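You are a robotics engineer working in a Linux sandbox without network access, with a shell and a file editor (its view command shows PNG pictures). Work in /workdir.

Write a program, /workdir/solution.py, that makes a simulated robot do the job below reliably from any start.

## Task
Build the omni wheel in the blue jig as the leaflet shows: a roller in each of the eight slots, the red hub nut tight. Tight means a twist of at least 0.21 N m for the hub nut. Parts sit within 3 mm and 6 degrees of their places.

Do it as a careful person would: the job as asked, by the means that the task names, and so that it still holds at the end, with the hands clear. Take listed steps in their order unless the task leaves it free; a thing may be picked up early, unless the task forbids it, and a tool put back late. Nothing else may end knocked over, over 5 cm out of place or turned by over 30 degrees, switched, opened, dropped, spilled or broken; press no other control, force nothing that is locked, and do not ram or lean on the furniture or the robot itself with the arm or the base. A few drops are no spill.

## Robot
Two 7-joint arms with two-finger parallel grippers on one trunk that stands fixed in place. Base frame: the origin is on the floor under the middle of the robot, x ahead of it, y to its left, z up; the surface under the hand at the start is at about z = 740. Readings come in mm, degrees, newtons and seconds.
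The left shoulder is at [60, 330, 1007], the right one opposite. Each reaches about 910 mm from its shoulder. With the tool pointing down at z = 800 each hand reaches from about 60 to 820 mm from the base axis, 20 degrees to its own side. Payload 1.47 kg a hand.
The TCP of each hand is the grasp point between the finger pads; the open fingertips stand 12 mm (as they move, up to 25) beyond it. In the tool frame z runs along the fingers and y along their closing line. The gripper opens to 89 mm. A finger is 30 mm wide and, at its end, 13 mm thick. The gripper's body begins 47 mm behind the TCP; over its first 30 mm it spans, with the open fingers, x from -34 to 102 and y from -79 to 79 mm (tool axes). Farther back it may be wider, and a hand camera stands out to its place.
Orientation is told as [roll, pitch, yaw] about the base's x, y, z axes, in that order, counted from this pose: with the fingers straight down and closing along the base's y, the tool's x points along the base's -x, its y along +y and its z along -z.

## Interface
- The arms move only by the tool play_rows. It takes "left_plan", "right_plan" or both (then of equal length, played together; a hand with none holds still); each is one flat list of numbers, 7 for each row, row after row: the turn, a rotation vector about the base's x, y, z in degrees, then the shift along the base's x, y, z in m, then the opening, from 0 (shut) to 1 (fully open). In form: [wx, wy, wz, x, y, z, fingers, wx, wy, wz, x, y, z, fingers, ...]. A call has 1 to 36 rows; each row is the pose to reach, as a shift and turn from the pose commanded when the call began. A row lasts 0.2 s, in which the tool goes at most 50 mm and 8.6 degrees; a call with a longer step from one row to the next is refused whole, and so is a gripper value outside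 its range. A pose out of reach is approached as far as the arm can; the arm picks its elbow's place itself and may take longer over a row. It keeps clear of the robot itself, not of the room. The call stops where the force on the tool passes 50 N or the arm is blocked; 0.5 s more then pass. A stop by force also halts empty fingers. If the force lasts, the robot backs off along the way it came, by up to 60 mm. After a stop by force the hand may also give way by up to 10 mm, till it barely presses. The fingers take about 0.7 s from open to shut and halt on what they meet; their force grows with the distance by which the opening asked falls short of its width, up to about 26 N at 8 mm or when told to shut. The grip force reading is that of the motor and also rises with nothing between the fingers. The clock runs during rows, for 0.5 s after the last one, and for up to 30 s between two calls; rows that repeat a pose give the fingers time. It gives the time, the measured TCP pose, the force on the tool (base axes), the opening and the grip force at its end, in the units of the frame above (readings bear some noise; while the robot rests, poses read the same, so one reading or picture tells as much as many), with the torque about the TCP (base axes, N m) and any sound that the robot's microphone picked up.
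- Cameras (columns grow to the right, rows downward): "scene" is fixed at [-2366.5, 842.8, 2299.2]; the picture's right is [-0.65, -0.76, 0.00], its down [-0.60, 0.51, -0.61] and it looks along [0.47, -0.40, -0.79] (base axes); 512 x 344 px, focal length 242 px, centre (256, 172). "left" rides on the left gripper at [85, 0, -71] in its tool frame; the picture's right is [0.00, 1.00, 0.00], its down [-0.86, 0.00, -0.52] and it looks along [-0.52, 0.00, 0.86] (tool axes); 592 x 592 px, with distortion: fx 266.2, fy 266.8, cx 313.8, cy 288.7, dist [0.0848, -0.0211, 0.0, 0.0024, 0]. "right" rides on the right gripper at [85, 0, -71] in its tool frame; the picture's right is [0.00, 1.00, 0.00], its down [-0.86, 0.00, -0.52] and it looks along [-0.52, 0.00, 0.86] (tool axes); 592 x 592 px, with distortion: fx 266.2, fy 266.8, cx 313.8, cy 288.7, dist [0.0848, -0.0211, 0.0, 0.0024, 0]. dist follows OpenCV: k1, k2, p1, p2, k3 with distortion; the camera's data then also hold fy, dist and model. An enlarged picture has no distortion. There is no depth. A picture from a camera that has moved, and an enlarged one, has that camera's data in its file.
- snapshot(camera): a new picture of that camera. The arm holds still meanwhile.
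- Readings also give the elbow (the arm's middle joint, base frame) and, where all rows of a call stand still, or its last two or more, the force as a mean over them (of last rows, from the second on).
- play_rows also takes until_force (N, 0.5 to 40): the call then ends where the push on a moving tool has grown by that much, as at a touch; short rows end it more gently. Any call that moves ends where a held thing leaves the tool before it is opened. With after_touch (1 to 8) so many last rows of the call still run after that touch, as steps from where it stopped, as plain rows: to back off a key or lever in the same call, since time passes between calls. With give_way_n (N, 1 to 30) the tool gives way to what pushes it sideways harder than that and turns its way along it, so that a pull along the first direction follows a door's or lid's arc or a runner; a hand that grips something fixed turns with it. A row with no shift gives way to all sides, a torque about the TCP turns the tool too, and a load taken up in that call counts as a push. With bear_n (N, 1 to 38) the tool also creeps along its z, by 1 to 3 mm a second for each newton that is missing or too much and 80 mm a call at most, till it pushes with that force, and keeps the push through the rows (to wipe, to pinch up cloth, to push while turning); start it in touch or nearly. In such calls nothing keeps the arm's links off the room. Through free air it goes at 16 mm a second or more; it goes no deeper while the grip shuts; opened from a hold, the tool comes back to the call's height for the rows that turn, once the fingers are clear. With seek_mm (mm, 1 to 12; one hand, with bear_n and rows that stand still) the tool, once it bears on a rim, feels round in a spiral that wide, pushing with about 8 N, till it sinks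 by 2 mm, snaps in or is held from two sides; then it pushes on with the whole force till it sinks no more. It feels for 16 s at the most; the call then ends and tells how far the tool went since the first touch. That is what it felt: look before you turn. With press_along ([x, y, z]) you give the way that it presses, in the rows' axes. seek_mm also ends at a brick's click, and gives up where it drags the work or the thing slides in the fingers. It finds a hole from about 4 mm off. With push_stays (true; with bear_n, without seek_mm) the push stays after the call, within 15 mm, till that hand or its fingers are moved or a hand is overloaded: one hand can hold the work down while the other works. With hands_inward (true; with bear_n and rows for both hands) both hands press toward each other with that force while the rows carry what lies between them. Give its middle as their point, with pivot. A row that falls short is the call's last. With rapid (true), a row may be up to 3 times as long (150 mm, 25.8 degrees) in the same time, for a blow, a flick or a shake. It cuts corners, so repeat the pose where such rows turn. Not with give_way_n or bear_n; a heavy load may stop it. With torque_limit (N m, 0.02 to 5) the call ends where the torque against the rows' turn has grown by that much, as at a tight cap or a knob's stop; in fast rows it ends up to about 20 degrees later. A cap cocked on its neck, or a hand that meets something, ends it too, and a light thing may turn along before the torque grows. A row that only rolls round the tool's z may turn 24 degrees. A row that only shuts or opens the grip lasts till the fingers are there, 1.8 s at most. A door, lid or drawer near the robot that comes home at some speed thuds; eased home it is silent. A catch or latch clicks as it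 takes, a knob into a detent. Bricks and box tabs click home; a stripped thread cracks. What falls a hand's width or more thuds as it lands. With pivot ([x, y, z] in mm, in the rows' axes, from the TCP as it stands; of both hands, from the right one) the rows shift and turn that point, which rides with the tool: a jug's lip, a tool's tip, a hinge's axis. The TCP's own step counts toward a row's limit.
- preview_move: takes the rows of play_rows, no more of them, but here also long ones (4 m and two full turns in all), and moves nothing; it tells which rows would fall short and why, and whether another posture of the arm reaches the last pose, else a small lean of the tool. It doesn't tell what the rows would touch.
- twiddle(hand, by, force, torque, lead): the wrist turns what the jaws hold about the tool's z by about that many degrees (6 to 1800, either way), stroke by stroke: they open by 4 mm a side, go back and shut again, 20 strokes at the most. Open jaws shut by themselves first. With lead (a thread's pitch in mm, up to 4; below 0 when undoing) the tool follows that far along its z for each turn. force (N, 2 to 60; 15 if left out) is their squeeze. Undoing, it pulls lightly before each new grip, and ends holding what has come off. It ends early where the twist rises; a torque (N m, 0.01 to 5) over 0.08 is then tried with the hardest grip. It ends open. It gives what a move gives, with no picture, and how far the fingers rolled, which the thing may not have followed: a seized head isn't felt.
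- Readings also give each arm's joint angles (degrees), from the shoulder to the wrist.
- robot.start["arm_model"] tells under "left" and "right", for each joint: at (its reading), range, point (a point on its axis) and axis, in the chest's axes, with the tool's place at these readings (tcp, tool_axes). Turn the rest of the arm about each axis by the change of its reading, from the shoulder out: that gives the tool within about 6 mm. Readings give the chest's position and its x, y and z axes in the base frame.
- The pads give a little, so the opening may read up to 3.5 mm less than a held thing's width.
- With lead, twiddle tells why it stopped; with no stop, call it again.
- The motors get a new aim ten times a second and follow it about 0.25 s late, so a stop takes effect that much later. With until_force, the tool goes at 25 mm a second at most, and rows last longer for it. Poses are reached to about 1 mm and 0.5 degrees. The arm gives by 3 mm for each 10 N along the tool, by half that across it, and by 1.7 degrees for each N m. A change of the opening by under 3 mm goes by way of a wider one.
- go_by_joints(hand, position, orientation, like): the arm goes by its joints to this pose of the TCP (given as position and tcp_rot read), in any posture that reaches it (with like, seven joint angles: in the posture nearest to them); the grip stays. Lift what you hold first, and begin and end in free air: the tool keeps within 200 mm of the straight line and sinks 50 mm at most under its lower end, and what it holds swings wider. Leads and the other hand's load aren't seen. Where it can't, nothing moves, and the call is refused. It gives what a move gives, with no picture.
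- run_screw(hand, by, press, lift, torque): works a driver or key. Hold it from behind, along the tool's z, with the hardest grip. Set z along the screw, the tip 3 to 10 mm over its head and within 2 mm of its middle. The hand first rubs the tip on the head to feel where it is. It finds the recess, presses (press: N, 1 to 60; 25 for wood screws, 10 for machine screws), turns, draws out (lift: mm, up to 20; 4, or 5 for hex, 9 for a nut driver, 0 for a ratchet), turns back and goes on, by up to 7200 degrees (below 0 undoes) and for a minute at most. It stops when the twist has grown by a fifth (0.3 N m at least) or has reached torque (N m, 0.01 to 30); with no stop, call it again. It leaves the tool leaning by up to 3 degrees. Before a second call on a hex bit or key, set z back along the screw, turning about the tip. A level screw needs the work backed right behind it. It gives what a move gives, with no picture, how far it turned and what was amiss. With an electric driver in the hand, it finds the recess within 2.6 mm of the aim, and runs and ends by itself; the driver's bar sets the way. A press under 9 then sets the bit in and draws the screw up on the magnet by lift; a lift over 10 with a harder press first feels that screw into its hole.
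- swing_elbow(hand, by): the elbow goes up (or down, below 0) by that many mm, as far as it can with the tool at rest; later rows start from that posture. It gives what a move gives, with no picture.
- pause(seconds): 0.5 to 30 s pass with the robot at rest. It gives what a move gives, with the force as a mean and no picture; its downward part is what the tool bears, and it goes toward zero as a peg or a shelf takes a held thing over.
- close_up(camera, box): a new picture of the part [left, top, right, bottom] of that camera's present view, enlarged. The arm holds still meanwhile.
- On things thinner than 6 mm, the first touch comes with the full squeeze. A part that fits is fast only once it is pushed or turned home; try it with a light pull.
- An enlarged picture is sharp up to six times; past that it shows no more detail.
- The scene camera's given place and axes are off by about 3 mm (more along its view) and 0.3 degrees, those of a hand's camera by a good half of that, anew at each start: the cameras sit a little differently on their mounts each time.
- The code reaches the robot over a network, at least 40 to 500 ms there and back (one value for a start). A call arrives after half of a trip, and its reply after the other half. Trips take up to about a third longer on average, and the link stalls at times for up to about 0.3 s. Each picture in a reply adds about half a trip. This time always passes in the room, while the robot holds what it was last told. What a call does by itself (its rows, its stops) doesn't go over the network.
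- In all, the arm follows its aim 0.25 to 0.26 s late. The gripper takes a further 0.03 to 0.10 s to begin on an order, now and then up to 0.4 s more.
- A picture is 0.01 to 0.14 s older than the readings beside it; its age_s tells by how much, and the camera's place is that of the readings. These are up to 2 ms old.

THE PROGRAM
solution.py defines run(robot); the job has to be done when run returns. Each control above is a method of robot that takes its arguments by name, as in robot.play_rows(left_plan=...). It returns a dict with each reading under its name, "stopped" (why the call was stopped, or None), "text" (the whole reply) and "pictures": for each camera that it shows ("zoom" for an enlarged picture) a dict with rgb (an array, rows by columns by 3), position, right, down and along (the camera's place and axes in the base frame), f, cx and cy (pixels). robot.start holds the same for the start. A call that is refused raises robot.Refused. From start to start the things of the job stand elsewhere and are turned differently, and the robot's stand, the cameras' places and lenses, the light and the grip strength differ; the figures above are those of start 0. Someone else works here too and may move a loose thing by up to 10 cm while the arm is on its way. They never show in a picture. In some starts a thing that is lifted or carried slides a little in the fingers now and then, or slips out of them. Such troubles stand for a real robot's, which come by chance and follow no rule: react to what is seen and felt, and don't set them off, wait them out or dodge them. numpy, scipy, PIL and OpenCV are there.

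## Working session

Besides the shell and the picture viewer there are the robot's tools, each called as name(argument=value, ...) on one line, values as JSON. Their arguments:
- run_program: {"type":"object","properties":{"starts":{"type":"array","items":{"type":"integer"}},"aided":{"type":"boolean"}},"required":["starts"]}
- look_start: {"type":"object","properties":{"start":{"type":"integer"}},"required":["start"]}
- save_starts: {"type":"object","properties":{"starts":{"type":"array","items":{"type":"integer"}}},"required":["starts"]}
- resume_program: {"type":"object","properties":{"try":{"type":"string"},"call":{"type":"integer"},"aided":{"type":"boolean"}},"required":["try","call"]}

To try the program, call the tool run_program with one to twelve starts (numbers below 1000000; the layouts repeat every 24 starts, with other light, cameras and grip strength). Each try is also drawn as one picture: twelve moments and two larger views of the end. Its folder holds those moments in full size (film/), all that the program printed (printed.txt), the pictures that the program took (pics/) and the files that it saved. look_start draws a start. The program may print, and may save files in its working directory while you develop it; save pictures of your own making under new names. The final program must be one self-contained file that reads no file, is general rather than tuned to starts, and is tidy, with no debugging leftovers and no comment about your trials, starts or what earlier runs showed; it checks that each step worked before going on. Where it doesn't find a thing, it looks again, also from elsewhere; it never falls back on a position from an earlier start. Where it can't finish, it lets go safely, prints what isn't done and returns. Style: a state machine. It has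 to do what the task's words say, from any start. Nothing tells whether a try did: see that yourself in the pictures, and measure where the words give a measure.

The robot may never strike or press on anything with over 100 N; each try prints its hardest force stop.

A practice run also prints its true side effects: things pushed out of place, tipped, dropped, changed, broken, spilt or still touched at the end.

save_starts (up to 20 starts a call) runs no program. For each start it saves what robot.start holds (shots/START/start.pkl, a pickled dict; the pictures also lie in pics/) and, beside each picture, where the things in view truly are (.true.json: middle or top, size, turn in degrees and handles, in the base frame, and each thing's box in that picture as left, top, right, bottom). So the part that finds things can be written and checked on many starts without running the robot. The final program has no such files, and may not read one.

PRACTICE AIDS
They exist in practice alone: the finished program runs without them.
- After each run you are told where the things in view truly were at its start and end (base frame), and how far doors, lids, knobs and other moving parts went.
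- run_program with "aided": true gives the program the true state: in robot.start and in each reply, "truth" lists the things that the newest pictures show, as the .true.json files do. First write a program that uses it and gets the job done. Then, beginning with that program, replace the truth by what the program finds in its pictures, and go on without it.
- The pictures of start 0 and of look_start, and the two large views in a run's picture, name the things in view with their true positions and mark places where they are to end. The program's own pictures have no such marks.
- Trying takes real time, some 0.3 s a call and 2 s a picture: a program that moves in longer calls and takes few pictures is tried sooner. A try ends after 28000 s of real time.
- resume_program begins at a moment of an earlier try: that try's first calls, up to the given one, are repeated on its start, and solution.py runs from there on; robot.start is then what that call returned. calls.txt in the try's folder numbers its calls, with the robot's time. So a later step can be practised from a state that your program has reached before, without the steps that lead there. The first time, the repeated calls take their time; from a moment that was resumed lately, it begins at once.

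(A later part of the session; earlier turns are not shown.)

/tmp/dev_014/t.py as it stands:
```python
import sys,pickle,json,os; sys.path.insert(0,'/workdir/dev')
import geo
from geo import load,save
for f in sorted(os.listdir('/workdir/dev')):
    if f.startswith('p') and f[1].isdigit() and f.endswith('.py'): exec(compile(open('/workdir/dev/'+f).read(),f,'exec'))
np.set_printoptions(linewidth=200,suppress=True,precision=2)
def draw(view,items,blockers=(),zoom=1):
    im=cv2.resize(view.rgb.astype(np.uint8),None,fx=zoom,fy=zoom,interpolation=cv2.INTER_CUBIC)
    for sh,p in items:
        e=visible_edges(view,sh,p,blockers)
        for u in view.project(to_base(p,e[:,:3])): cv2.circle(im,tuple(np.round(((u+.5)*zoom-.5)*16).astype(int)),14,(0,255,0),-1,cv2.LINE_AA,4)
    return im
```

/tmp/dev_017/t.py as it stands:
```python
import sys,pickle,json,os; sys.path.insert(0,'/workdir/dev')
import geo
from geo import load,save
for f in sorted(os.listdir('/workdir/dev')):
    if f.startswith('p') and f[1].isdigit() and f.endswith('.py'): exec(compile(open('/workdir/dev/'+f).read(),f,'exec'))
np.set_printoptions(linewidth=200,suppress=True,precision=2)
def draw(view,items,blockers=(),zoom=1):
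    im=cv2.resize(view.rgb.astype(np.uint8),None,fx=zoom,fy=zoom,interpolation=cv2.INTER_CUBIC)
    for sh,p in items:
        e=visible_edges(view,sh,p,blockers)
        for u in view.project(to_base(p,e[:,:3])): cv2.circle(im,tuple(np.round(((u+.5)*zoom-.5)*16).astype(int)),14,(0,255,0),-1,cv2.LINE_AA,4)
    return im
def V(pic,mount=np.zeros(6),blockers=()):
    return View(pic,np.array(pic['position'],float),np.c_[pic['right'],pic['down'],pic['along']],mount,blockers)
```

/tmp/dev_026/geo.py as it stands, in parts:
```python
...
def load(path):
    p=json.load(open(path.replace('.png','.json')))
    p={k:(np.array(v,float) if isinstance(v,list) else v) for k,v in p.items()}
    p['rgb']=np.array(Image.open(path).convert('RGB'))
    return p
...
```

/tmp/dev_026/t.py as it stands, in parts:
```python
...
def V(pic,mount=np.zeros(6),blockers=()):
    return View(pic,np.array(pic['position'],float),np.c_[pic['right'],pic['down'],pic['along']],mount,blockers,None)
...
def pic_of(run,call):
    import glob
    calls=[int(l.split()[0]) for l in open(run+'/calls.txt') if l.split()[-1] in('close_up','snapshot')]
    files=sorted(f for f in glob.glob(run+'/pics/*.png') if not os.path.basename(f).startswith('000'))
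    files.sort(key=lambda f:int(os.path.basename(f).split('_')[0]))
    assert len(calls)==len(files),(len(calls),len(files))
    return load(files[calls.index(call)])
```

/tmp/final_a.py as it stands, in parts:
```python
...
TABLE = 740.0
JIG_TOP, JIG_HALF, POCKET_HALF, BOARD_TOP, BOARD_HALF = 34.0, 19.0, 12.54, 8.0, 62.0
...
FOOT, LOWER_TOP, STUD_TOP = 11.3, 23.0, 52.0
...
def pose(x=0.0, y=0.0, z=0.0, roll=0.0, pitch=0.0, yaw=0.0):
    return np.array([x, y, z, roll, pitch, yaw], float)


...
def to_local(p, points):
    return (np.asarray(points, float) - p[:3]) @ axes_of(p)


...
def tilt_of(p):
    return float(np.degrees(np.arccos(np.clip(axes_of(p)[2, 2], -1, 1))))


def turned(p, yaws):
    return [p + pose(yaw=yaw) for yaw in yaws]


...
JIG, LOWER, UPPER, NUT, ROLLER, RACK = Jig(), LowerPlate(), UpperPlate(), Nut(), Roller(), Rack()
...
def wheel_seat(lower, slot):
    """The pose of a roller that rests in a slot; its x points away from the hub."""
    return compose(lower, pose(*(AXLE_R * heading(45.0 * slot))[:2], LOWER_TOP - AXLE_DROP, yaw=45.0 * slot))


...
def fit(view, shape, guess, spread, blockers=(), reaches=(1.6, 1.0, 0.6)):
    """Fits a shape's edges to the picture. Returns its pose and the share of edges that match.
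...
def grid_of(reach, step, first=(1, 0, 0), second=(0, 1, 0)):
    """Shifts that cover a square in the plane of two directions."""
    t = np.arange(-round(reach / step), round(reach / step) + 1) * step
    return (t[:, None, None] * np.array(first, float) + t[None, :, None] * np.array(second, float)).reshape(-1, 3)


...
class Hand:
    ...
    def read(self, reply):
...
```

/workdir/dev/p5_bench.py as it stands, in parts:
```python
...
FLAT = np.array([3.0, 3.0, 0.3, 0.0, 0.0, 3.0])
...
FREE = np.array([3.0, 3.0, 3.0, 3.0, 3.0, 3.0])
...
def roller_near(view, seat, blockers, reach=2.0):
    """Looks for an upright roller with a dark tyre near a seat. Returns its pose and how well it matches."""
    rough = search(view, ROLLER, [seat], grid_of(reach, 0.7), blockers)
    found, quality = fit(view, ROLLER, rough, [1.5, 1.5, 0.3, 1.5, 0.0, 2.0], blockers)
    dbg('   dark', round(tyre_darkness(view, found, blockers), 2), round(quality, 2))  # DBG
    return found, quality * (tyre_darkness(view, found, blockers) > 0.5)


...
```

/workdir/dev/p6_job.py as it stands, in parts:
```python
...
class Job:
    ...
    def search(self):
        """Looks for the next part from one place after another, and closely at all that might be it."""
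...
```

View /tmp/m.png

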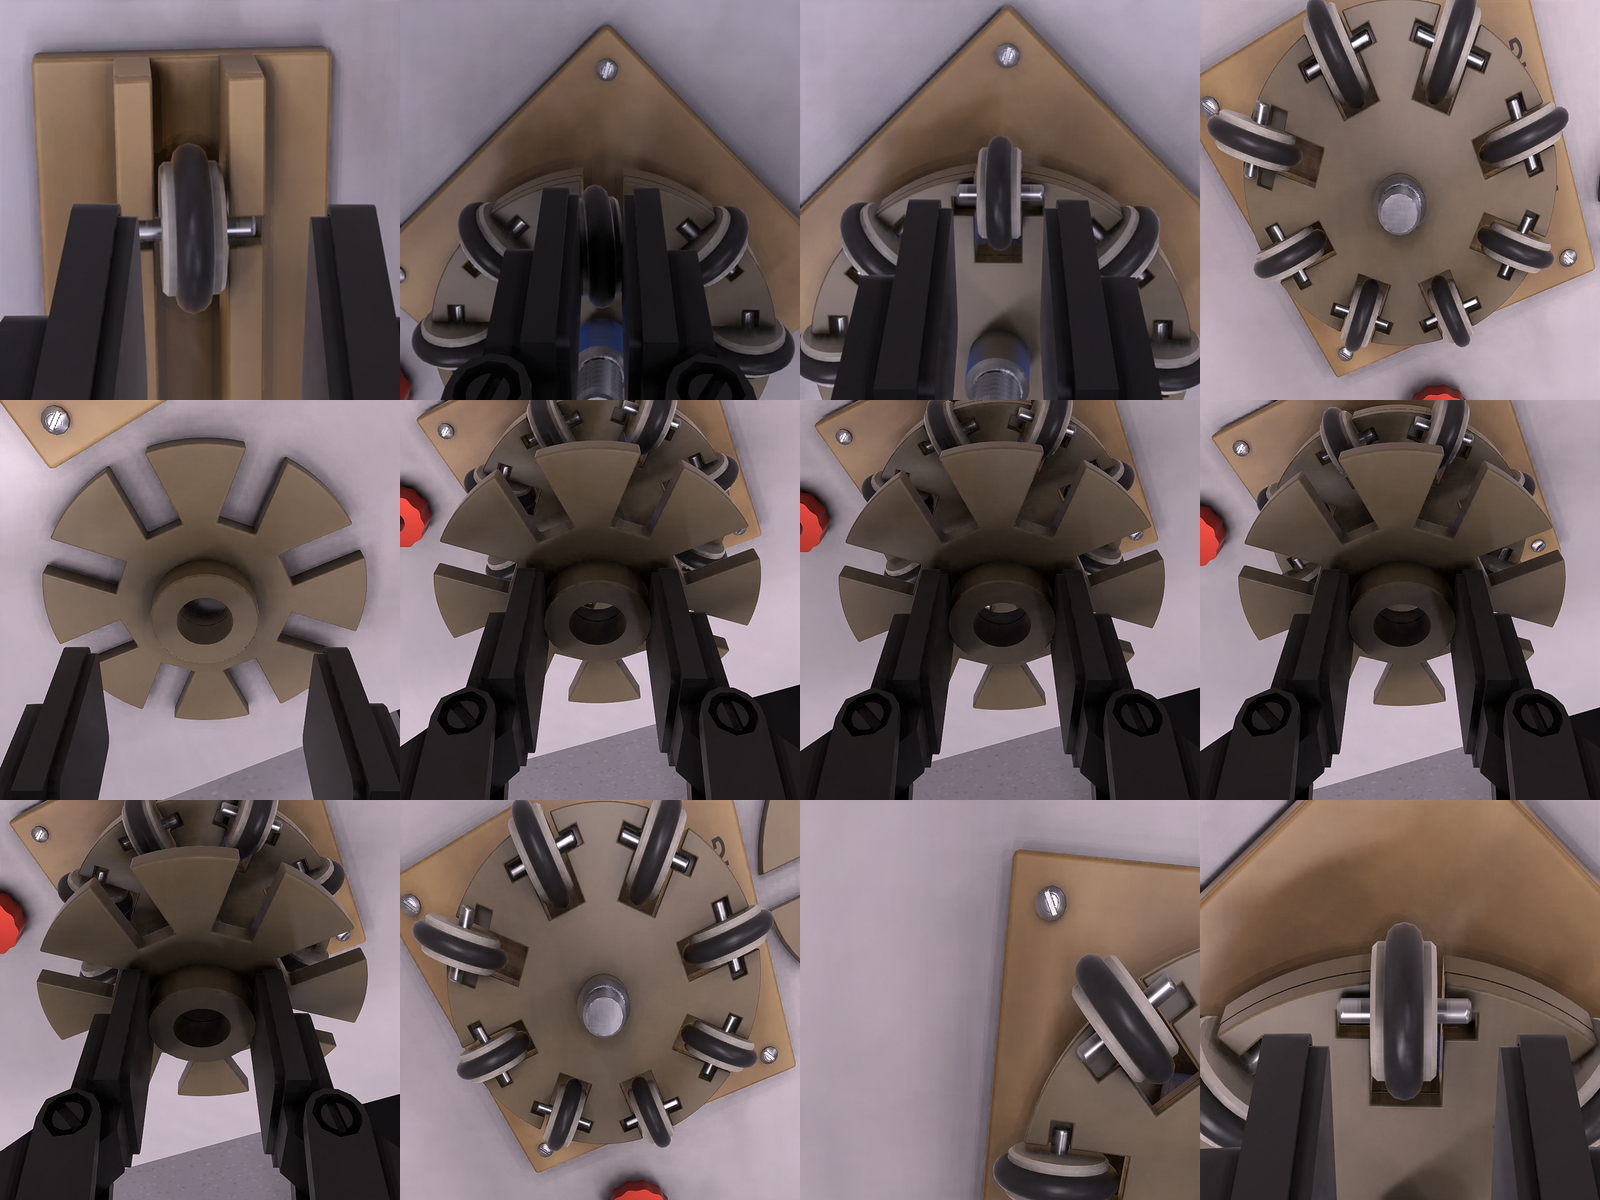

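```bash
cd /workdir; python - <<'EOF'
import glob,re,numpy as np
rows=[]
for f in sorted(glob.glob('runs/0[23]*/log.txt')):
    state=None
    for l in open(f):
        if l.startswith('STATE'): state=l.split()[1]
        if l.startswith('seated'):
            m=re.match(r'seated (\d) \[(.*?)\] \[(.*?)\] (\S+) (\S+)',l)
            if not m: continue
            d=[float(v) for v in m.group(2).split()]; a=[float(v) for v in m.group(3).split()]
            rows.append((f.split('/')[1],state,int(m.group(1)),*d,*a,float(m.group(5))))
for st in ('SET_ROLLER','INSPECT'):
    R=[r for r in rows if r[1]==st and r[-1]>0.4]
    A=np.array([r[3:] for r in R]); print(st,len(R))
    print(' dx pct',np.percentile(A[:,0],[0,0.5,2,50,98,99.5,100]).round(2))
    print(' dy pct',np.percentile(A[:,1],[0,0.5,2,50,98,99.5,100]).round(2))
    print(' q pct',np.percentile(A[:,-1],[0,0.5,2,50]).round(2))
    for r in R:
        if abs(r[3])>1.15 or abs(r[4])>1.9: print('   ',r)
EOF
```

```text
SET_ROLLER 502
 dx pct [-0.74 -0.7  -0.66 -0.04  0.83  1.2   1.28]
 dy pct [-0.88 -0.75 -0.71 -0.07  0.69  0.76  0.85]
 q pct [0.56 0.63 0.67 0.87]
    ('023_start35', 'SET_ROLLER', 4, 1.28, 0.65, 0.12, 0.39, 0.0, 0.68, 0.66)
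    ('024_start36', 'SET_ROLLER', 5, 1.21, 0.21, -0.04, 0.46, -0.0, 1.2, 0.82)
    ('025_start40', 'SET_ROLLER', 6, 1.2, 0.12, 0.05, 0.19, 0.0, -1.12, 0.71)
    ('026_start53', 'SET_ROLLER', 4, 1.19, -0.39, -0.03, 0.29, -0.0, -0.44, 0.74)
    ('026_start58', 'SET_ROLLER', 4, 1.22, 0.17, -0.06, 0.44, -0.0, 0.85, 0.8)
INSPECT 673
 dx pct [-1.19 -1.15 -0.71 -0.13  1.23  1.56  2.55]
 dy pct [-0.99 -0.91 -0.83 -0.06  0.81  0.89  1.64]
 q pct [0.45 0.51 0.58 0.81]
    ('023_start24', 'INSPECT', 1, 1.65, 0.54, 0.0, -0.45, 0.0, -1.23, 0.78)
    ('023_start25', 'INSPECT', 0, 1.5, 0.65, 0.0, 0.06, 0.0, -0.7, 0.8)
    ('023_start26', 'INSPECT', 4, 2.55, 1.64, -0.0, 0.79, -0.0, -0.03, 0.45)
    ('023_start28', 'INSPECT', 1, 1.48, 0.61, -0.0, 0.07, -0.0, 1.46, 0.77)
    ('023_start33', 'INSPECT', 1, 1.53, 0.0, -0.0, -0.04, 0.0, 0.05, 0.79)
    ('024_start39', 'INSPECT', 7, 1.2, 0.07, 0.01, -0.02, -0.0, -0.67, 0.8)
    ('024_start40', 'INSPECT', 0, -1.19, 0.5, -0.01, -1.61, 0.0, 0.09, 0.68)
    ('025_start40', 'INSPECT', 0, 1.3, 0.71, 0.01, 0.56, 0.0, 0.72, 0.84)
    ('025_start41', 'INSPECT', 1, 1.57, 0.3, -0.0, -0.02, -0.0, 1.14, 0.75)
    ('026_start48', 'INSPECT', 7, 1.19, -0.37, -0.01, -0.55, 0.0, 0.23, 0.79)
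    ('026_start51', 'INSPECT', 7, 1.24, -0.4, 0.01, 0.09, -0.0, -0.68, 0.84)
    ('026_start55', 'INSPECT', 7, 1.21, -0.6, -0.01, -0.21, -0.0, -0.15, 0.79)
    ('028_start57', 'INSPECT', 7, 1.36, -0.86, 0.0, -0.53, -0.0, -0.73, 0.84)
    ('029_start25', 'INSPECT', 0, 1.58, 0.42, 0.0, -0.42, 0.0, -0.61, 0.82)
    ('030_start25', 'INSPECT', 0, 1.26, -0.7, 0.02, -0.8, -0.0, -0.96, 0.8)
    ('030_start57', 'INSPECT', 7, 1.17, -0.71, 0.0, -0.51, -0.0, -0.73, 0.83)
    ('031_start63', 'INSPECT', 7, 1.2, 0.08, 0.01, -0.74, -0.0, -1.25, 0.77)
    ('031_start64', 'INSPECT', 0, 1.42, -0.09, -0.0, 0.3, 0.0, 0.8, 0.81)
    ('031_start65', 'INSPECT', 1, 1.42, 0.51, 0.01, 0.37, 0.0, 1.05, 0.78)
    ('031_start69', 'INSPECT', 0, 1.3, 0.67, 0.0, 0.17, 0.0, 0.09, 0.8)
```

```bash
cd /workdir; cat dev/geo.py | head -30; cat > /tmp/a.py <<'EOF'
exec(open('/workdir/dev/t.py').read())
R='/workdir/runs/032_start81/pics/'
for name in ('197_zoom','246_zoom','181_zoom'):
    pic=load(R+name+'.png'); v=V(pic); v.white=np.array([200,195,210.])
    w=pose(680,50,TABLE+JIG_TOP-FOOT,yaw=-1)
    rs=[(ROLLER,wheel_seat(w,s)) for s in range(8)]
    g=search(v,LOWER,turned(w,np.arange(-4.5,4.6,1.5)),grid_of(5.0,1.0),rs)
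    w,q=fit(v,LOWER,g,FREE,rs); w,q=fit(v,LOWER,w,FREE,rs); print(name,w,q)
    for s in range(8):
        seat=wheel_seat(w,s); bl=[(LOWER,w)]+[(ROLLER,wheel_seat(w,k)) for k in range(8) if k!=s]
        f,q=roller_near(v,seat,bl)
        f2,q2=fit(v,ROLLER,f,[2.5,2.5,3,1.5,0,2],bl)
        print(s,to_local(seat,f[:3]),round(q,2),'free z',to_local(seat,f2[:3]),round(q2,2))
EOF
python /tmp/a.py
```

```text
import json, numpy as np, cv2
from PIL import Image
def load(path):
    p=json.load(open(path.replace('.png','.json')))
    p={k:(np.array(v,float) if isinstance(v,list) else v) for k,v in p.items()}
    p['rgb']=np.array(Image.open(path).convert('RGB'))
    return p
def project(pic,P):
    d=np.asarray(P,float)-pic['position']
    z=d@pic['along']; x=d@pic['right']/z; y=d@pic['down']/z
    if pic.get('dist') is not None:
        k1,k2,p1,p2,k3=pic['dist']; r2=x*x+y*y; g=1+r2*(k1+r2*(k2+r2*k3))
        x,y=x*g+2*p1*x*y+p2*(r2+2*x*x), y*g+p1*(r2+2*y*y)+2*p2*x*y
    return np.stack([pic['cx']+pic['f']*x, pic['cy']+pic.get('fy',pic['f'])*y],-1)
def ray(pic,uv):
    u,v=uv
    x=(u-pic['cx'])/pic['f']; y=(v-pic['cy'])/pic.get('fy',pic['f'])
    if pic.get('dist') is not None:
        x,y=cv2.undistortPoints(np.array([[[x,y]]],float),np.eye(3),pic['dist'])[0,0]
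    d=pic['along']+x*pic['right']+y*pic['down']
    return d/np.linalg.norm(d)
def onz(pic,uv,z):
    d=ray(pic,uv); return pic['position']+d*(z-pic['position'][2])/d[2]
def plane(pic,c,ex,ey,half,res,grid=5):
    n=int(2*half*res); t=(np.arange(n)+.5)/res-half
    P=np.array(c,float)+t[None,:,None]*np.array(ex,float)+t[:,None,None]*np.array(ey,float)
    uv=project(pic,P).astype(np.float32)
    im=cv2.remap(pic['rgb'],uv[...,0],uv[...,1],cv2.INTER_CUBIC)
    if grid:
        o=im.copy()
197_zoom [681.35  51.85 760.88  -0.03   0.12   0.89] 0.8715226054191589
0 [-0.6  -0.71 -0.02] 0.88 free z [-0.55 -0.7  -0.18] 0.87
1 [-0.28 -0.36 -0.28] 0.66 free z [ 0.78 -0.26 -3.33] 0.87
2 [-0.21  0.49 -0.28] 0.75 free z [ 0.75  0.36 -3.23] 0.94
3 [-0.12 -0.59 -0.28] 0.77 free z [ 0.65 -0.96 -3.  ] 0.91
4 [-0.43  0.27 -0.18] 0.88 free z [-0.11  0.14 -1.59] 0.89
5 [-0.28 -0.13 -0.07] 0.97 free z [-0.2  -0.17 -1.66] 0.97
6 [-0.28  0.17 -0.14] 0.82 free z [-0.07  0.39 -2.99] 0.9
7 [3.36 0.18 0.08] 0.54 free z [ 3.   -0.14  3.19] 0.57
246_zoom [681.33  52.18 760.94  -0.23   0.12  -0.05] 0.8540211319923401
0 [-0.55  0.58  0.01] 0.92 free z [-0.63  0.55  0.26] 0.91
1 [-0.12  0.83 -0.23] 0.73 free z [ 1.01  0.97 -3.49] 0.93
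2 [ 0.24  0.35 -0.29] 0.79 free z [ 1.35  0.26 -3.38] 0.95
3 [-0.16  0.51 -0.28] 0.73 free z [ 0.81  0.1  -3.25] 0.92
4 [-0.69  0.78 -0.08] 0.83 free z [ 0.05  0.43 -2.47] 0.91
5 [-0.16  0.65 -0.09] 0.87 free z [-0.09  0.49 -2.71] 0.91
6 [-1.25  0.75  0.06] 0.69 free z [-1.35  0.68  1.32] 0.74
7 [2.51 1.41 0.07] 0.6 free z [1.88 0.99 3.65] 0.61
181_zoom [680.35  52.79 760.71  -0.29  -0.65   0.79] 0.5710675716400146
0 [-0.45 -1.33  0.05] 0.62 free z [-0.34 -1.72  0.86] 0.61
1 [-0.39 -0.82 -0.03] 0.4 free z [-0.14 -0.02 -1.2 ] 0.43
2 [0. 0. 0.] 0.0 free z [0. 0. 0.] 0.0
3 [0. 0. 0.] 0.0 free z [0. 0. 0.] 0.0
4 [0. 0. 0.] 0.0 free z [0. 0. 0.] 0.0
5 [ 1.19  0.77 -0.02] 0.33 free z [ 1.38  0.09 -1.19] 0.35
6 [-0.49  0.54 -0.01] 0.5 free z [0.28 3.09 5.19] 0.53
7 [ 2.76 -0.63  0.19] 0.83 free z [ 3.63 -0.69  2.21] 0.94
```

```bash
cd /workdir; grep -n -A14 "STATE INSPECT" runs/031_start64/log.txt | cut -c1-170 | head -24; grep calibrate runs/031_start64/log.txt; ls runs/031_start64 | grep -E "wheel|seated" | tail -12; nproc
```

```text
243:STATE INSPECT 167
244-  #168 359.3 r [ 643.5  -58.6  883.4    0.    -0.  -122. ] err [-0.3  0.3 -0.9 -0.2  0.  -0.1] F [ 1.  -0.1  0.4] T [0.0, -0.03, 0.01] w 88.9 J [24, 38, 1, 76, 0, 65]
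245-wheel right [679.82  -0.52 763.11  -0.     0.    45.43] 0.82
246-   dark 1.0 0.81
247-seated 0 [ 1.42 -0.09 -0.  ] [0.3 0.  0.8] 1 0.81
248-   dark 1.0 0.68
249-seated 1 [-0.17  0.58 -0.24] [0.98 0.   0.5 ] 1 0.68
250-   dark 0.89 0.54
251-seated 2 [ 0.12  0.09 -0.32] [ 1.74 -0.    0.28] 1 0.54
252-   dark 0.89 0.73
253-seated 3 [-0.51  0.63 -0.13] [ 0.21 -0.    0.37] 1 0.73
254-   dark 0.84 0.64
255-seated 4 [ 0.11  0.71 -0.18] [-0.05  0.   -0.31] 1 0.64
256-   dark 0.89 0.66
257-seated 5 [ 0.38 -0.69 -0.26] [-1.41  0.   -0.81] 1 0.66
calibrate right [679.88  -0.38 739.98   0.     0.     0.01] [ 0.17 -1.26  0.06 -0.14 -0.17  0.03] 1.0
calibrate left [679.96  -0.31 739.95   0.     0.    -0.02] [-1.29 -1.8  -2.95 -0.25 -0.1   0.11] 1.0
k0162_wheel.jpg
k0167_seated0.jpg
k0167_wheel.jpg
k0169_seated0.jpg
k0169_seated1.jpg
k0169_seated2.jpg
k0169_seated3.jpg
k0169_seated4.jpg
k0169_seated5.jpg
k0169_seated6.jpg
k0169_seated7.jpg
k0169_wheel.jpg
2
```

```bash
cd /workdir; cat > /tmp/b.py <<'EOF'
exec(open('/workdir/dev/t.py').read())
import glob,re
out=[]
for f in sorted(glob.glob('/workdir/runs/0[23]*/log.txt')):
    run=os.path.dirname(f)
    if run.split('/')[-1][:3] not in ('023','024','026','031'): continue
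    L=open(f).read().split('\n'); mounts={}
    for i,l in enumerate(L):
        if l.startswith('calibrate'):
            m=re.match(r'calibrate (\w+) \[(.*?)\] \[(.*?)\]',l); mounts[m.group(1)]=np.array(m.group(3).split(),float)
        if l.startswith('STATE INSPECT'):
            j=i+1; call=int(l.split()[2])
            while L[j].startswith('  #'): call=int(L[j].split()[0][1:]); j+=1
            if not L[j].startswith('wheel'): continue
            m=re.match(r'wheel (\w+) \[(.*?)\]',L[j]); hand=m.group(1); w=np.array(m.group(2).split(),float)
            seats=[]
            for k in range(j+1,j+18):
                mm=re.match(r'seated (\d) \[(.*?)\] \[(.*?)\] (\S+) (\S+)',L[k])
                if mm:
                    d=np.array(mm.group(2).split(),float)
                    if float(mm.group(5))>0.4 and abs(d[0])<2: seats.append(int(mm.group(1)))
            try: pic=pic_of(run,call+1)
            except Exception as e: continue
            v=V(pic,mounts[hand]); v.white=np.array([200,200,205.])
            rs=[(ROLLER,wheel_seat(w,s)) for s in seats]
            w,q=fit(v,LOWER,w,FLAT,rs)
            for s in range(8):
                seat=wheel_seat(w,s); bl=[(LOWER,w)]+[(ROLLER,wheel_seat(w,k)) for k in seats if k!=s]
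                res=[]
                for reach in (2.0,4.0):
                    rough=search(v,ROLLER,[seat],grid_of(reach,0.7),bl); ff,qq=fit(v,ROLLER,rough,[1.5,1.5,0.3,1.5,0,2],bl)
                    res+=[*to_local(seat,ff[:3])[:2],qq]
                out.append((run.split('/')[-1],call+1,s,s in seats,*np.round(res,2)))
pickle.dump(out,open('/tmp/insp.pkl','wb'))
S=[o for o in out if o[3]]; print(len(S))
for o in S:
    if abs(o[4]-o[7])>0.4 or abs(o[5]-o[8])>0.4 or abs(o[7])>1.6: print(*o)
EOF
time python /tmp/b.py
```

```text
497
023_start24 205 1 True 1.45 0.54 0.78 1.66 0.53 0.75
023_start25 189 0 True 0.61 0.59 0.83 3.3 0.57 0.79
023_start25 189 4 True -1.67 -0.74 0.83 -1.67 -0.74 0.83
023_start25 189 5 True -2.06 1.44 0.72 -2.08 1.44 0.71
023_start26 298 0 True 2.06 0.09 0.7 2.06 0.09 0.7
023_start28 193 1 True 1.47 0.63 0.78 3.96 0.68 0.7
023_start29 193 7 True 0.57 -1.53 0.74 2.14 -1.49 0.68
023_start31 192 7 True 0.49 -0.84 0.97 2.89 -0.84 0.71
023_start32 189 0 True 0.56 -0.52 0.93 2.31 -0.62 0.66
023_start33 209 1 True 1.55 -0.0 0.79 4.07 0.01 0.65
023_start35 194 1 True 1.01 -0.98 0.92 2.56 -0.97 0.73
024_start36 157 2 True 0.3 0.08 0.96 2.92 0.06 0.7
024_start36 172 7 True -1.7 0.97 0.77 -1.7 0.97 0.77
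024_start38 166 0 True 1.03 1.86 0.84 3.0 1.83 0.7
024_start38 166 2 True 2.11 0.63 0.87 2.11 0.63 0.87
024_start38 166 5 True -1.82 -1.13 0.81 -1.82 -1.13 0.81
024_start38 166 6 True -2.53 -0.3 0.9 -2.53 -0.3 0.9
024_start38 166 7 True -1.77 1.02 0.78 -1.77 1.02 0.78
024_start40 160 1 True 0.93 0.44 0.86 2.84 0.42 0.67
024_start41 150 1 True 1.8 0.61 0.98 1.8 0.61 0.98
024_start41 150 5 True -2.2 0.46 0.75 -2.2 0.46 0.75
024_start42 149 0 True 0.99 -0.32 0.8 3.45 -0.34 0.65
024_start43 199 0 True 0.52 1.27 0.78 3.46 1.03 0.68
024_start45 251 0 True 0.65 1.17 0.84 2.74 1.16 0.7
024_start47 169 2 True -1.98 1.07 0.69 -1.98 1.07 0.69
024_start47 169 7 True 1.47 -1.18 0.9 3.15 -1.12 0.66
026_start48 155 0 True 0.58 -0.31 0.84 2.92 -0.27 0.69
026_start53 154 7 True 0.92 0.34 0.88 3.23 0.34 0.68
026_start54 169 0 True 0.34 -0.66 0.93 3.59 -0.62 0.68
026_start55 154 7 True 1.21 -0.61 0.79 3.05 -0.6 0.66
026_start56 155 0 True 0.67 0.58 0.87 1.5 0.57 0.74
026_start58 155 2 True 0.12 -0.55 0.99 4.17 -0.5 0.7
026_start59 155 1 True 1.1 -1.31 0.91 2.05 -1.33 0.71
031_start60 157 0 True 0.67 -0.71 0.88 2.86 -0.7 0.69
031_start61 153 7 True 0.86 -0.42 0.86 2.14 -0.4 0.73
031_start62 149 0 True 0.16 -0.13 0.76 3.63 -0.14 0.6
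031_start65 150 1 True 1.6 0.45 0.77 2.43 0.45 0.71
031_start66 163 1 True -1.96 -0.07 0.81 -1.96 -0.07 0.81
031_start66 163 2 True -1.83 1.7 0.78 -1.83 1.7 0.78
031_start66 163 4 True 1.78 0.84 0.53 1.78 0.84 0.53
031_start67 202 0 True 1.09 0.44 0.81 4.35 0.4 0.62
031_start69 161 0 True 1.92 0.04 0.93 3.03 0.04 0.8
031_start69 161 3 True -2.25 -0.92 0.72 -2.25 -0.92 0.72
031_start69 161 4 True -1.64 0.45 0.78 -1.64 0.45 0.78
031_start71 161 2 True 0.77 -0.25 0.9 2.67 -0.23 0.72
031_start71 221 1 True -1.91 0.62 0.9 -1.91 0.62 0.9
031_start71 221 4 True 1.69 -0.09 0.86 1.69 -0.09 0.86
031_start71 221 5 True 1.65 -0.25 0.93 1.65 -0.25 0.93
031_start71 221 7 True 0.51 -1.17 0.75 2.64 -1.18 0.65
real	3m19.123s
user	3m4.233s
sys	0m14.655s
```

```bash
cd /workdir; cat > /tmp/c.py <<'EOF'
exec(open('/workdir/dev/t.py').read())
import glob,re
rows=[];low=[];sets=[]
for f in sorted(glob.glob('/workdir/runs/0[23]*/log.txt')):
    state=None
    for l in open(f):
        if l.startswith('STATE'): state=l.split()[1]
        if l.startswith('cover'):
            m=re.match(r'cover \[(.*?)\] \[(.*?)\] (\S+)',l); a=np.array(m.group(1).split(),float); b=np.array(m.group(2).split(),float)
            rows.append((f.split('/')[-2],state,a[2]-b[2],tilt_of(a),float(m.group(3))))
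        if l.startswith('lowered') and state=='SET_UPPER':
            m=re.match(r'lowered \[(.*?)\] target \[(.*?)\]',l); a=np.array(m.group(1).split(),float); b=np.array(m.group(2).split(),float)
            low.append((f.split('/')[-2],a[2]-b[2]))
        if l.startswith('set '):
            m=re.match(r'set \[(.*?)\] \[(.*?)\]',l); sets.append((f.split('/')[-2],*np.array(m.group(1).split(),float),*np.array(m.group(2).split(),float)))
for st in ('SET_UPPER','INSPECT'):
    A=np.array([r[2:] for r in rows if r[1]==st]); print(st,len(A)); print(np.percentile(A,[0,2,10,50,90,98,100],axis=0).T)
print([r for r in rows if abs(r[2])>1 or r[3]>1.2])
print(np.percentile([l[1] for l in low],[0,2,10,50,90,98,100]))
A=np.array([s[1:] for s in sets]); print(len(A)); print(np.percentile(A,[0,0.5,2,10,50,90,98,99.5,100],axis=0).T)
EOF
python /tmp/c.py
```

```text
SET_UPPER 72
[[-1.05 -0.86 -0.71 -0.    0.6   0.8   0.87]
 [ 0.04  0.05  0.1   0.26  0.41  0.6   0.63]
 [ 0.74  0.77  0.8   0.85  0.89  0.91  0.91]]
INSPECT 26
[[-0.96 -0.84 -0.44 -0.07  0.14  0.17  0.18]
 [ 0.06  0.09  0.14  0.32  0.55  0.59  0.61]
 [ 0.72  0.72  0.74  0.81  0.89  0.91  0.91]]
[('025_start41', 'SET_UPPER', np.float64(-1.0500000000000682), 0.5491794481562573, 0.8)]
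[-0.62 -0.54 -0.3   0.09  0.51  4.01 10.82]
573
[[-1.06 -0.99 -0.88 -0.39  0.2   0.82  1.25  1.75  2.28]
 [-2.23 -1.52 -1.22 -0.74 -0.07  0.74  1.23  1.66  1.84]
 [-2.12 -1.86 -1.6  -1.07 -0.38  1.05  2.06  3.24  9.67]
 [-3.2  -2.9  -1.86 -0.8   0.1   1.08  2.1   2.54  3.3 ]
 [-3.3  -2.83 -1.96 -0.8   0.    0.9   2.06  2.73  3.1 ]
 [-1.5  -1.1  -0.8  -0.5   0.4   1.8   2.9   3.31  3.9 ]]
```

```bash
cd /workdir; cat > /tmp/c.py <<'EOF'
import glob,re,numpy as np
n=0
for f in sorted(glob.glob('/workdir/runs/0[23]*/log.txt')):
    L=open(f).read().split('\n')
    for i,l in enumerate(L):
        if l.startswith('set '):
            m=re.match(r'set \[(.*?)\] \[(.*?)\]',l); d=np.array(m.group(1).split(),float)
            if abs(d[0])>1.25 or d[2]>2.2:
                print(f.split('/')[-2], l); 
                for k in (i-2,i-1): print('     ',L[k][:215])
                for k in range(i+1,i+8):
                    if L[k].startswith('seated'): print('     ',L[k])
EOF
python /tmp/c.py | cut -c1-200 | head -90
```

```text
022_start22 set [ 1.74  0.65 -0.38] [ 0.1  1.4 -0.2]
        #108 224.2 r [ 650.9 -128.5  831.4    0.     0.  -135.7] err [-0.4  0.4 -0.4  0.  -0.3  0.2] F [-0.1 -0.1 -0.5] T [-0.01, 0.03, 0.03] w 10.1 J [-15, 49, 48, 83, -39, 64]  
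        #109 227.0 r [ 650.9 -128.5  812.7    0.     0.  -135.7] err [-0.7 -1.6  0.3  0.  -0.2 -0.3] F [ 0.1  1.4 -0.2] T [-0.04, -0.04, -0.01] w 10.1 J [-15, 50, 47, 85, -40, 62] {'until_force': 4.0}
      seated 5 [ 1.19 -0.45 -0.05] [-0.33  0.   -1.06] 0.79
023_start33 set [ 0.16 -1.14  2.22] [0.8 1.2 1. ]
        #176 345.5 r [719.7  49.5 833.9   0.  -16.    0.5] err [-0.9 -1.5  0.1 -0.2  0.   0.1] F [ 0.2 -0.2 -0.6] T [0.02, 0.01, -0.01] w 9.9 J [-131, -65, 143, 50, 28, 58]  
        #177 348.3 r [719.7  49.5 815.2   0.  -16.    0.5] err [ 0.3 -1.1  2.9  0.   0.3  0.1] F [0.8 1.2 1. ] T [0.01, -0.02, -0.03] w 9.9 J [-132, -67, 143, 49, 28, 57] {'until_force': 4.0} ["stoppe
026_start48 set [ 1.5  -2.23  9.67] [-0.7 -0.3  0.6]
        #91 213.8 r [649.1  79.9 831.3   2.    0.  -45.2] err [ 0.   0.7 -1.5  0.4  0.   0.4] F [-0.3 -0.7  0.4] T [0.02, -0.01, -0.02] w 10.1 J [36, 61, -3, 46, 4, 70]  
        #92 215.9 r [649.1  79.9 812.6   2.    0.  -45.2] err [ 0.4  2.5 10.4  0.3  0.   0.2] F [-0.7 -0.3  0.6] T [-0.04, 0.01, 0.0] w 10.1 J [36, 62, -3, 45, 4, 70] {'until_force': 4.0} ["stopped in
026_start51 set [ 1.83 -0.72 -0.74] [-2.5  0.1 -0.1]
        #150 303.1 r [ 721.6 -149.9  829.6    0.     0.  -180.1] err [ 1.1 -1.7  0.3  0.1 -0.2 -0.2] F [ 0.2 -0.2 -0.5] T [0.01, 0.03, 0.01] w 10.1 J [31, 57, -30, 59, 27, 70]  
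        #151 305.9 r [ 721.6 -149.9  810.9    0.     0.  -180.1] err [ 1.8 -0.9 -0.  -0.3  0.   0.3] F [-2.5  0.1 -0.1] T [0.0, 0.08, -0.01] w 10.1 J [31, 58, -30, 60, 27, 67] {'until_force': 4.0} 
      seated 7 [ 0.49 -0.36  0.1 ] [ 0.12 -0.   -0.41] 1 0.94
026_start53 set [ 1.26  0.75 -1.35] [-0.5 -0.2  0.3]
        #94 193.2 r [709.7 -79.  831.2   0.    0.  -44.7] err [ 0.5  1.1 -0.8 -0.1  0.   0.2] F [ 0.7 -0.4  0.2] T [0.01, -0.01, -0.03] w 9.9 J [24, 56, -6, 53, 5, 69]  
        #95 196.0 r [709.7 -79.  812.5   0.    0.  -44.7] err [ 1.5 -0.4 -0.6  0.   0.1 -0.2] F [-0.5 -0.2  0.3] T [0.05, 0.03, 0.0] w 9.9 J [24, 58, -5, 54, 5, 67] {'until_force': 4.0} 
      seated 6 [ 0.94  0.42 -0.19] [-0.66 -0.   -1.17] 1 0.74
026_start56 set [-0.74  0.6   2.21] [0.4 0.5 0.6]
        #78 166.5 r [ 649.7  -80.4  831.1    0.     0.  -315.1] err [ 0.8  0.  -1.6  0.   0.   0.1] F [ 0.1 -0.8 -0.6] T [0.02, 0.01, 0.03] w 10.0 J [56, 54, -51, 78, 42, 67]  
        #79 169.1 r [ 649.7  -80.4  812.4    0.     0.  -315.1] err [ 0.9  0.1  2.9 -0.1  0.   0.1] F [0.4 0.5 0.6] T [-0.01, 0.01, 0.02] w 10.0 J [56, 55, -50, 78, 43, 66] {'until_force': 4.0} ["stop
026_start57 set [ 0.98 -0.01  5.49] [ 2.2 -0.3  1.2]
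        #132 278.9 r [716.4  49.4 838.4   0.  -16.   -0. ] err [-0.2 -0.1 -0.4 -0.2 -0.1  0. ] F [ 0.5 -0.8  0.1] T [-0.03, -0.01, -0.02] w 9.9 J [29, 59, 4, 51, -15, 56]  
        #133 281.5 r [716.4  49.4 819.7   0.  -16.   -0. ] err [ 0.8 -0.   6.2  0.  -0.3 -0.1] F [ 2.2 -0.3  1.2] T [0.02, -0.08, 0.04] w 9.9 J [29, 60, 4, 52, -15, 54] {'until_force': 4.0} ["stopped 
028_start51 set [ 1.26  0.11 -0.88] [0.  1.1 0.1]
        #55 119.1 r [ 679.6 -191.   831.9    0.     0.   -89.8] err [ 0.2 -0.5  0.2 -0.3 -0.2  0.1] F [ 0.4  0.  -0.4] T [0.04, -0.04, 0.03] w 9.9 J [26, 41, -18, 81, 14, 59]  
        #56 122.0 r [ 679.6 -191.   813.2    0.     0.   -89.8] err [ 0.3 -1.2 -0.2 -0.3 -0.2  0.1] F [0.  1.1 0.1] T [0.0, 0.0, -0.01] w 9.9 J [26, 43, -18, 82, 14, 56] {'until_force': 4.0} 
      seated 5 [-0.05  0.09 -0.14] [-0.22 -0.    0.16] 1 0.88
028_start51 set [-0.63 -0.1   2.37] [-3.1  0.6  0.8]
        #133 261.7 r [ 638.  -151.2  830.9    0.     0.  -178.8] err [-0.  -1.   0.1 -0.1  0.1  0.2] F [-0.2 -0.3 -0.3] T [-0.01, -0.03, 0.01] w 10.1 J [43, 38, -32, 91, 24, 56]  
        #134 264.4 r [ 638.  -151.2  812.2    0.     0.  -178.8] err [ 0.7  0.3  3.1  0.3 -0.1 -0.2] F [-3.1  0.6  0.8] T [-0.02, 0.07, 0.02] w 10.1 J [42, 40, -32, 91, 24, 55] {'until_force': 4.0} ["
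028_start51 set [ 2.16 -0.71 -0.02] [-1.9  0.   1.5]
        #150 293.5 r [ 722.1 -149.1  830.2    0.     0.  -178.3] err [ 0.4 -1.3 -0.3 -0.1  0.   0.2] F [-0.2  0.7  0.3] T [-0.01, 0.0, 0.01] w 9.9 J [30, 56, -29, 59, 25, 69]  
        #151 296.3 r [ 722.1 -149.1  811.5    0.     0.  -178.3] err [ 2.2 -0.7  0.7 -0.1  0.   0.2] F [-1.9  0.   1.5] T [0.02, 0.02, -0.04] w 9.9 J [30, 58, -28, 59, 26, 68] {'until_force': 4.0} 
      seated 7 [ 0.38 -0.26  0.08] [ 0.09 -0.    0.52] 1 0.96
029_start25 set [-0.92  0.52  2.48] [ 0.3 -0.9  0.2]
        #92 223.0 r [ 651.4 -129.3  831.8    0.     0.  -134.1] err [ 0.   1.2 -0.3 -0.1  0.1 -0.1] F [-0.2  0.3 -0.2] T [0.03, -0.01, -0.01] w 10.3 J [21, 38, -2, 86, 2, 55]  
        #93 225.9 r [ 651.4 -129.3  813.1    0.     0.  -134.1] err [ 1.   0.4  3.2  0.2 -0.2 -0.1] F [ 0.3 -0.9  0.2] T [-0.01, 0.0, 0.03] w 10.3 J [21, 39, -3, 86, 2, 54] {'until_force': 4.0} ["stop
029_start51 set [-0.68 -0.18  2.54] [-0.5 -0.4  0.4]
        #133 261.5 r [ 637.8 -149.2  831.1    0.     0.  -181.4] err [ 0.1 -0.4 -0.2 -0.2 -0.1  0.2] F [-0.3 -0.1 -0.4] T [0.01, 0.0, 0.03] w 10.0 J [43, 39, -33, 91, 24, 57]  
        #134 264.2 r [ 637.8 -149.2  812.4    0.     0.  -181.4] err [ 0.7  0.1  3.2 -0.2 -0.1  0.2] F [-0.5 -0.4  0.4] T [-0.01, 0.01, 0.01] w 10.0 J [43, 40, -32, 91, 25, 55] {'until_force': 4.0} ["
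029_start51 set [ 2.28 -0.59  0.55] [-0.4  0.1  0.2]
        #150 293.3 r [ 722.2 -150.6  830.5    0.     0.  -180.8] err [ 0.5 -1.8 -0.1 -0.2  0.   0.2] F [0.  0.6 0.7] T [-0.01, 0.01, 0.0] w 10.1 J [30, 56, -29, 59, 25, 69]  
        #151 296.1 r [ 722.2 -150.6  811.8    0.     0.  -180.8] err [ 2.3 -0.8  1.2 -0.3  0.   0.2] F [-0.4  0.1  0.2] T [0.0, 0.05, -0.03] w 10.1 J [31, 58, -30, 59, 28, 68] {'until_force': 4.0} 
      seated 7 [ 0.37 -0.29  0.07] [ 0.15 -0.   -0.14] 1 0.93
029_start57 set [-0.07 -0.17  3.09] [1.1 1.5 1.6]
        #104 216.2 r [ 709.7   79.6  833.     0.    16.  -135. ] err [ 0.2 -1.3 -0.1  0.1  0.1  0. ] F [ 0.2 -0.4 -0.5] T [0.0, 0.04, 0.02] w 9.9 J [37, 61, -12, 50, 17, 53]  
        #105 218.9 r [ 709.7   79.6  814.3    0.    16.  -135. ] err [ 0.2 -0.2  3.8 -0.3 -0.1 -0.1] F [1.1 1.5 1.6] T [0.01, 0.0, 0.03] w 9.9 J [38, 63, -14, 50, 20, 53] {'until_force': 4.0} ["stoppe
029_start57 set [ 1.27 -0.4  -1.42] [0.  2.4 1.3]
        #121 247.3 r [679.5  90.8 832.5   0.   16.  -90.1] err [ 0.  -0.  -0.9  0.   0.1  0.3] F [ 0.5  0.  -0.7] T [-0.01, 0.01, -0.01] w 10.0 J [29, 64, 1, 42, 14, 65]  
        #122 250.2 r [679.5  90.8 813.8   0.   16.  -90.1] err [ 0.4  1.2 -0.7  0.   0.2  0.3] F [0.  2.4 1.3] T [0.02, 0.01, -0.02] w 10.0 J [29, 66, 1, 42, 14, 63] {'until_force': 4.0} 
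      seated 2 [-0.45 -0.53 -0.17] [ 0.01  0.   -0.07] 1 0.94
031_start60 set [ 1.35 -0.64  0.58] [ 0.4 -0.2  0.2]
        #121 231.7 r [679.8  46.7 832.8   0.    8.  -90.1] err [ 0.3  0.1  0.8 -0.2  0.1 -0.1] F [ 0.2  0.9 -0.8] T [-0.02, 0.01, -0.01] w 10.3 J [25, 62, 8, 45, 0, 69]  
        #122 234.4 r [679.8  46.7 814.1   0.    8.  -90.1] err [ 0.8  1.3  1.3 -0.2  0.1 -0.1] F [ 0.4 -0.2  0.2] T [-0.01, 0.0, 0.02] w 10.3 J [25, 63, 8, 46, 0, 67] {'until_force': 4.0} 
      seated 2 [ 0.51 -0.69  0.15] [-0.   -0.   -0.18] 1 0.96
031_start60 set [-0.11 -0.42  2.21] [ 0.  -0.1 -0.5]
        #134 254.3 r [ 710.3   30.1  831.7    0.    12.  -135. ] err [-0.5  1.  -0.3  0.1 -0.1 -0.1] F [ 0.5  0.4 -0.1] T [0.0, -0.02, 0.0] w 10.1 J [28, 57, -1, 56, 5, 55]  
        #135 257.1 r [ 710.3   30.1  813.     0.    12.  -135. ] err [ 0.1 -0.4  2.9  0.1  0.2 -0.1] F [ 0.  -0.1 -0.5] T [-0.01, -0.01, 0.01] w 10.1 J [28, 57, 0, 57, 5, 53] {'until_force': 4.0} ["st
031_start63 set [ 1.46 -0.34  0.24] [-0.5  0.8  0.2]
        #97 214.2 r [ 650.7 -129.2  831.1    0.     0.  -135.2] err [-0.8 -0.4 -0.9  0.  -0.1  0.2] F [-0.4  0.   0.3] T [-0.01, -0.01, 0.01] w 9.9 J [31, 38, -16, 86, 11, 56]  
        #98 217.4 r [ 650.7 -129.2  812.4    0.     0.  -135.2] err [-1.2 -0.8  0.9  0.  -0.1  0.2] F [-0.5  0.8  0.2] T [-0.04, 0.01, 0.02] w 9.9 J [30, 40, -15, 87, 12, 54] {'until_force': 4.0} 
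      seated 4 [-0.08 -0.38 -0.15] [ 0.21 -0.    0.4 ] 1 0.75
031_start64 set [-0.88 -0.42  4.02] [-0.6 -0.1  0. ]
        #103 232.4 r [ 637.8   -1.2  831.3    0.     0.  -178.5] err [ 0.8 -0.1 -0.7  0.   0.   0.1] F [-0.7 -0.3  0.4] T [-0.05, 0.0, 0.01] w 9.8 J [35, 47, -8, 70, 7, 62]  
        #104 235.1 r [ 637.8   -1.2  812.6    0.     0.  -178.5] err [ 0.9  0.4  4.7  0.  -0.1 -0.4] F [-0.6 -0.1  0. ] T [-0.02, 0.03, 0.01] w 9.8 J [35, 48, -8, 71, 7, 61] {'until_force': 4.0} ["sto
031_start64 set [-0.62  0.59  3.11] [ 0.3 -0.5 -1.5]
        #107 239.5 r [ 637.8   -1.2  831.5    0.     0.  -178.8] err [ 0.1 -0.9 -0.9  0.   0.  -0.1] F [ 0.4 -0.3 -0.1] T [-0.02, -0.01, -0.01] w 9.8 J [35, 47, -8, 71, 7, 62]  
        #108 242.3 r [ 637.8   -1.2  812.8    0.     0.  -178.8] err [ 0.6 -0.6  3.8  0.   0.  -0.1] F [ 0.3 -0.5 -1.5] T [0.01, 0.02, -0.01] w 9.8 J [35, 48, -8, 71, 7, 60] {'until_force': 4.0} ["sto
031_start64 set [ 1.33 -0.1  -0.18] [-2.9 -0.5  2.6]
        #111 246.5 r [ 638.    -1.1  831.5    0.     0.  -178.9] err [-0.  -0.6  0.2 -0.1  0.1 -0. ] F [-0.4  0.3  0.1] T [0.01, 0.0, 0.0] w 9.8 J [35, 46, -8, 71, 7, 62]  
        #112 249.4 r [ 638.    -1.1  812.8    0.     0.  -178.9] err [-1.3  0.1  0.5  0.   0.  -0.1] F [-2.9 -0.5  2.6] T [0.02, 0.07, -0.02] w 9.8 J [35, 48, -8, 72, 7, 60] {'until_force': 4.0} 
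      seated 3 [-0.36  0.62 -0.12] [-0.32 -0.   -0.09] 1 0.72
```

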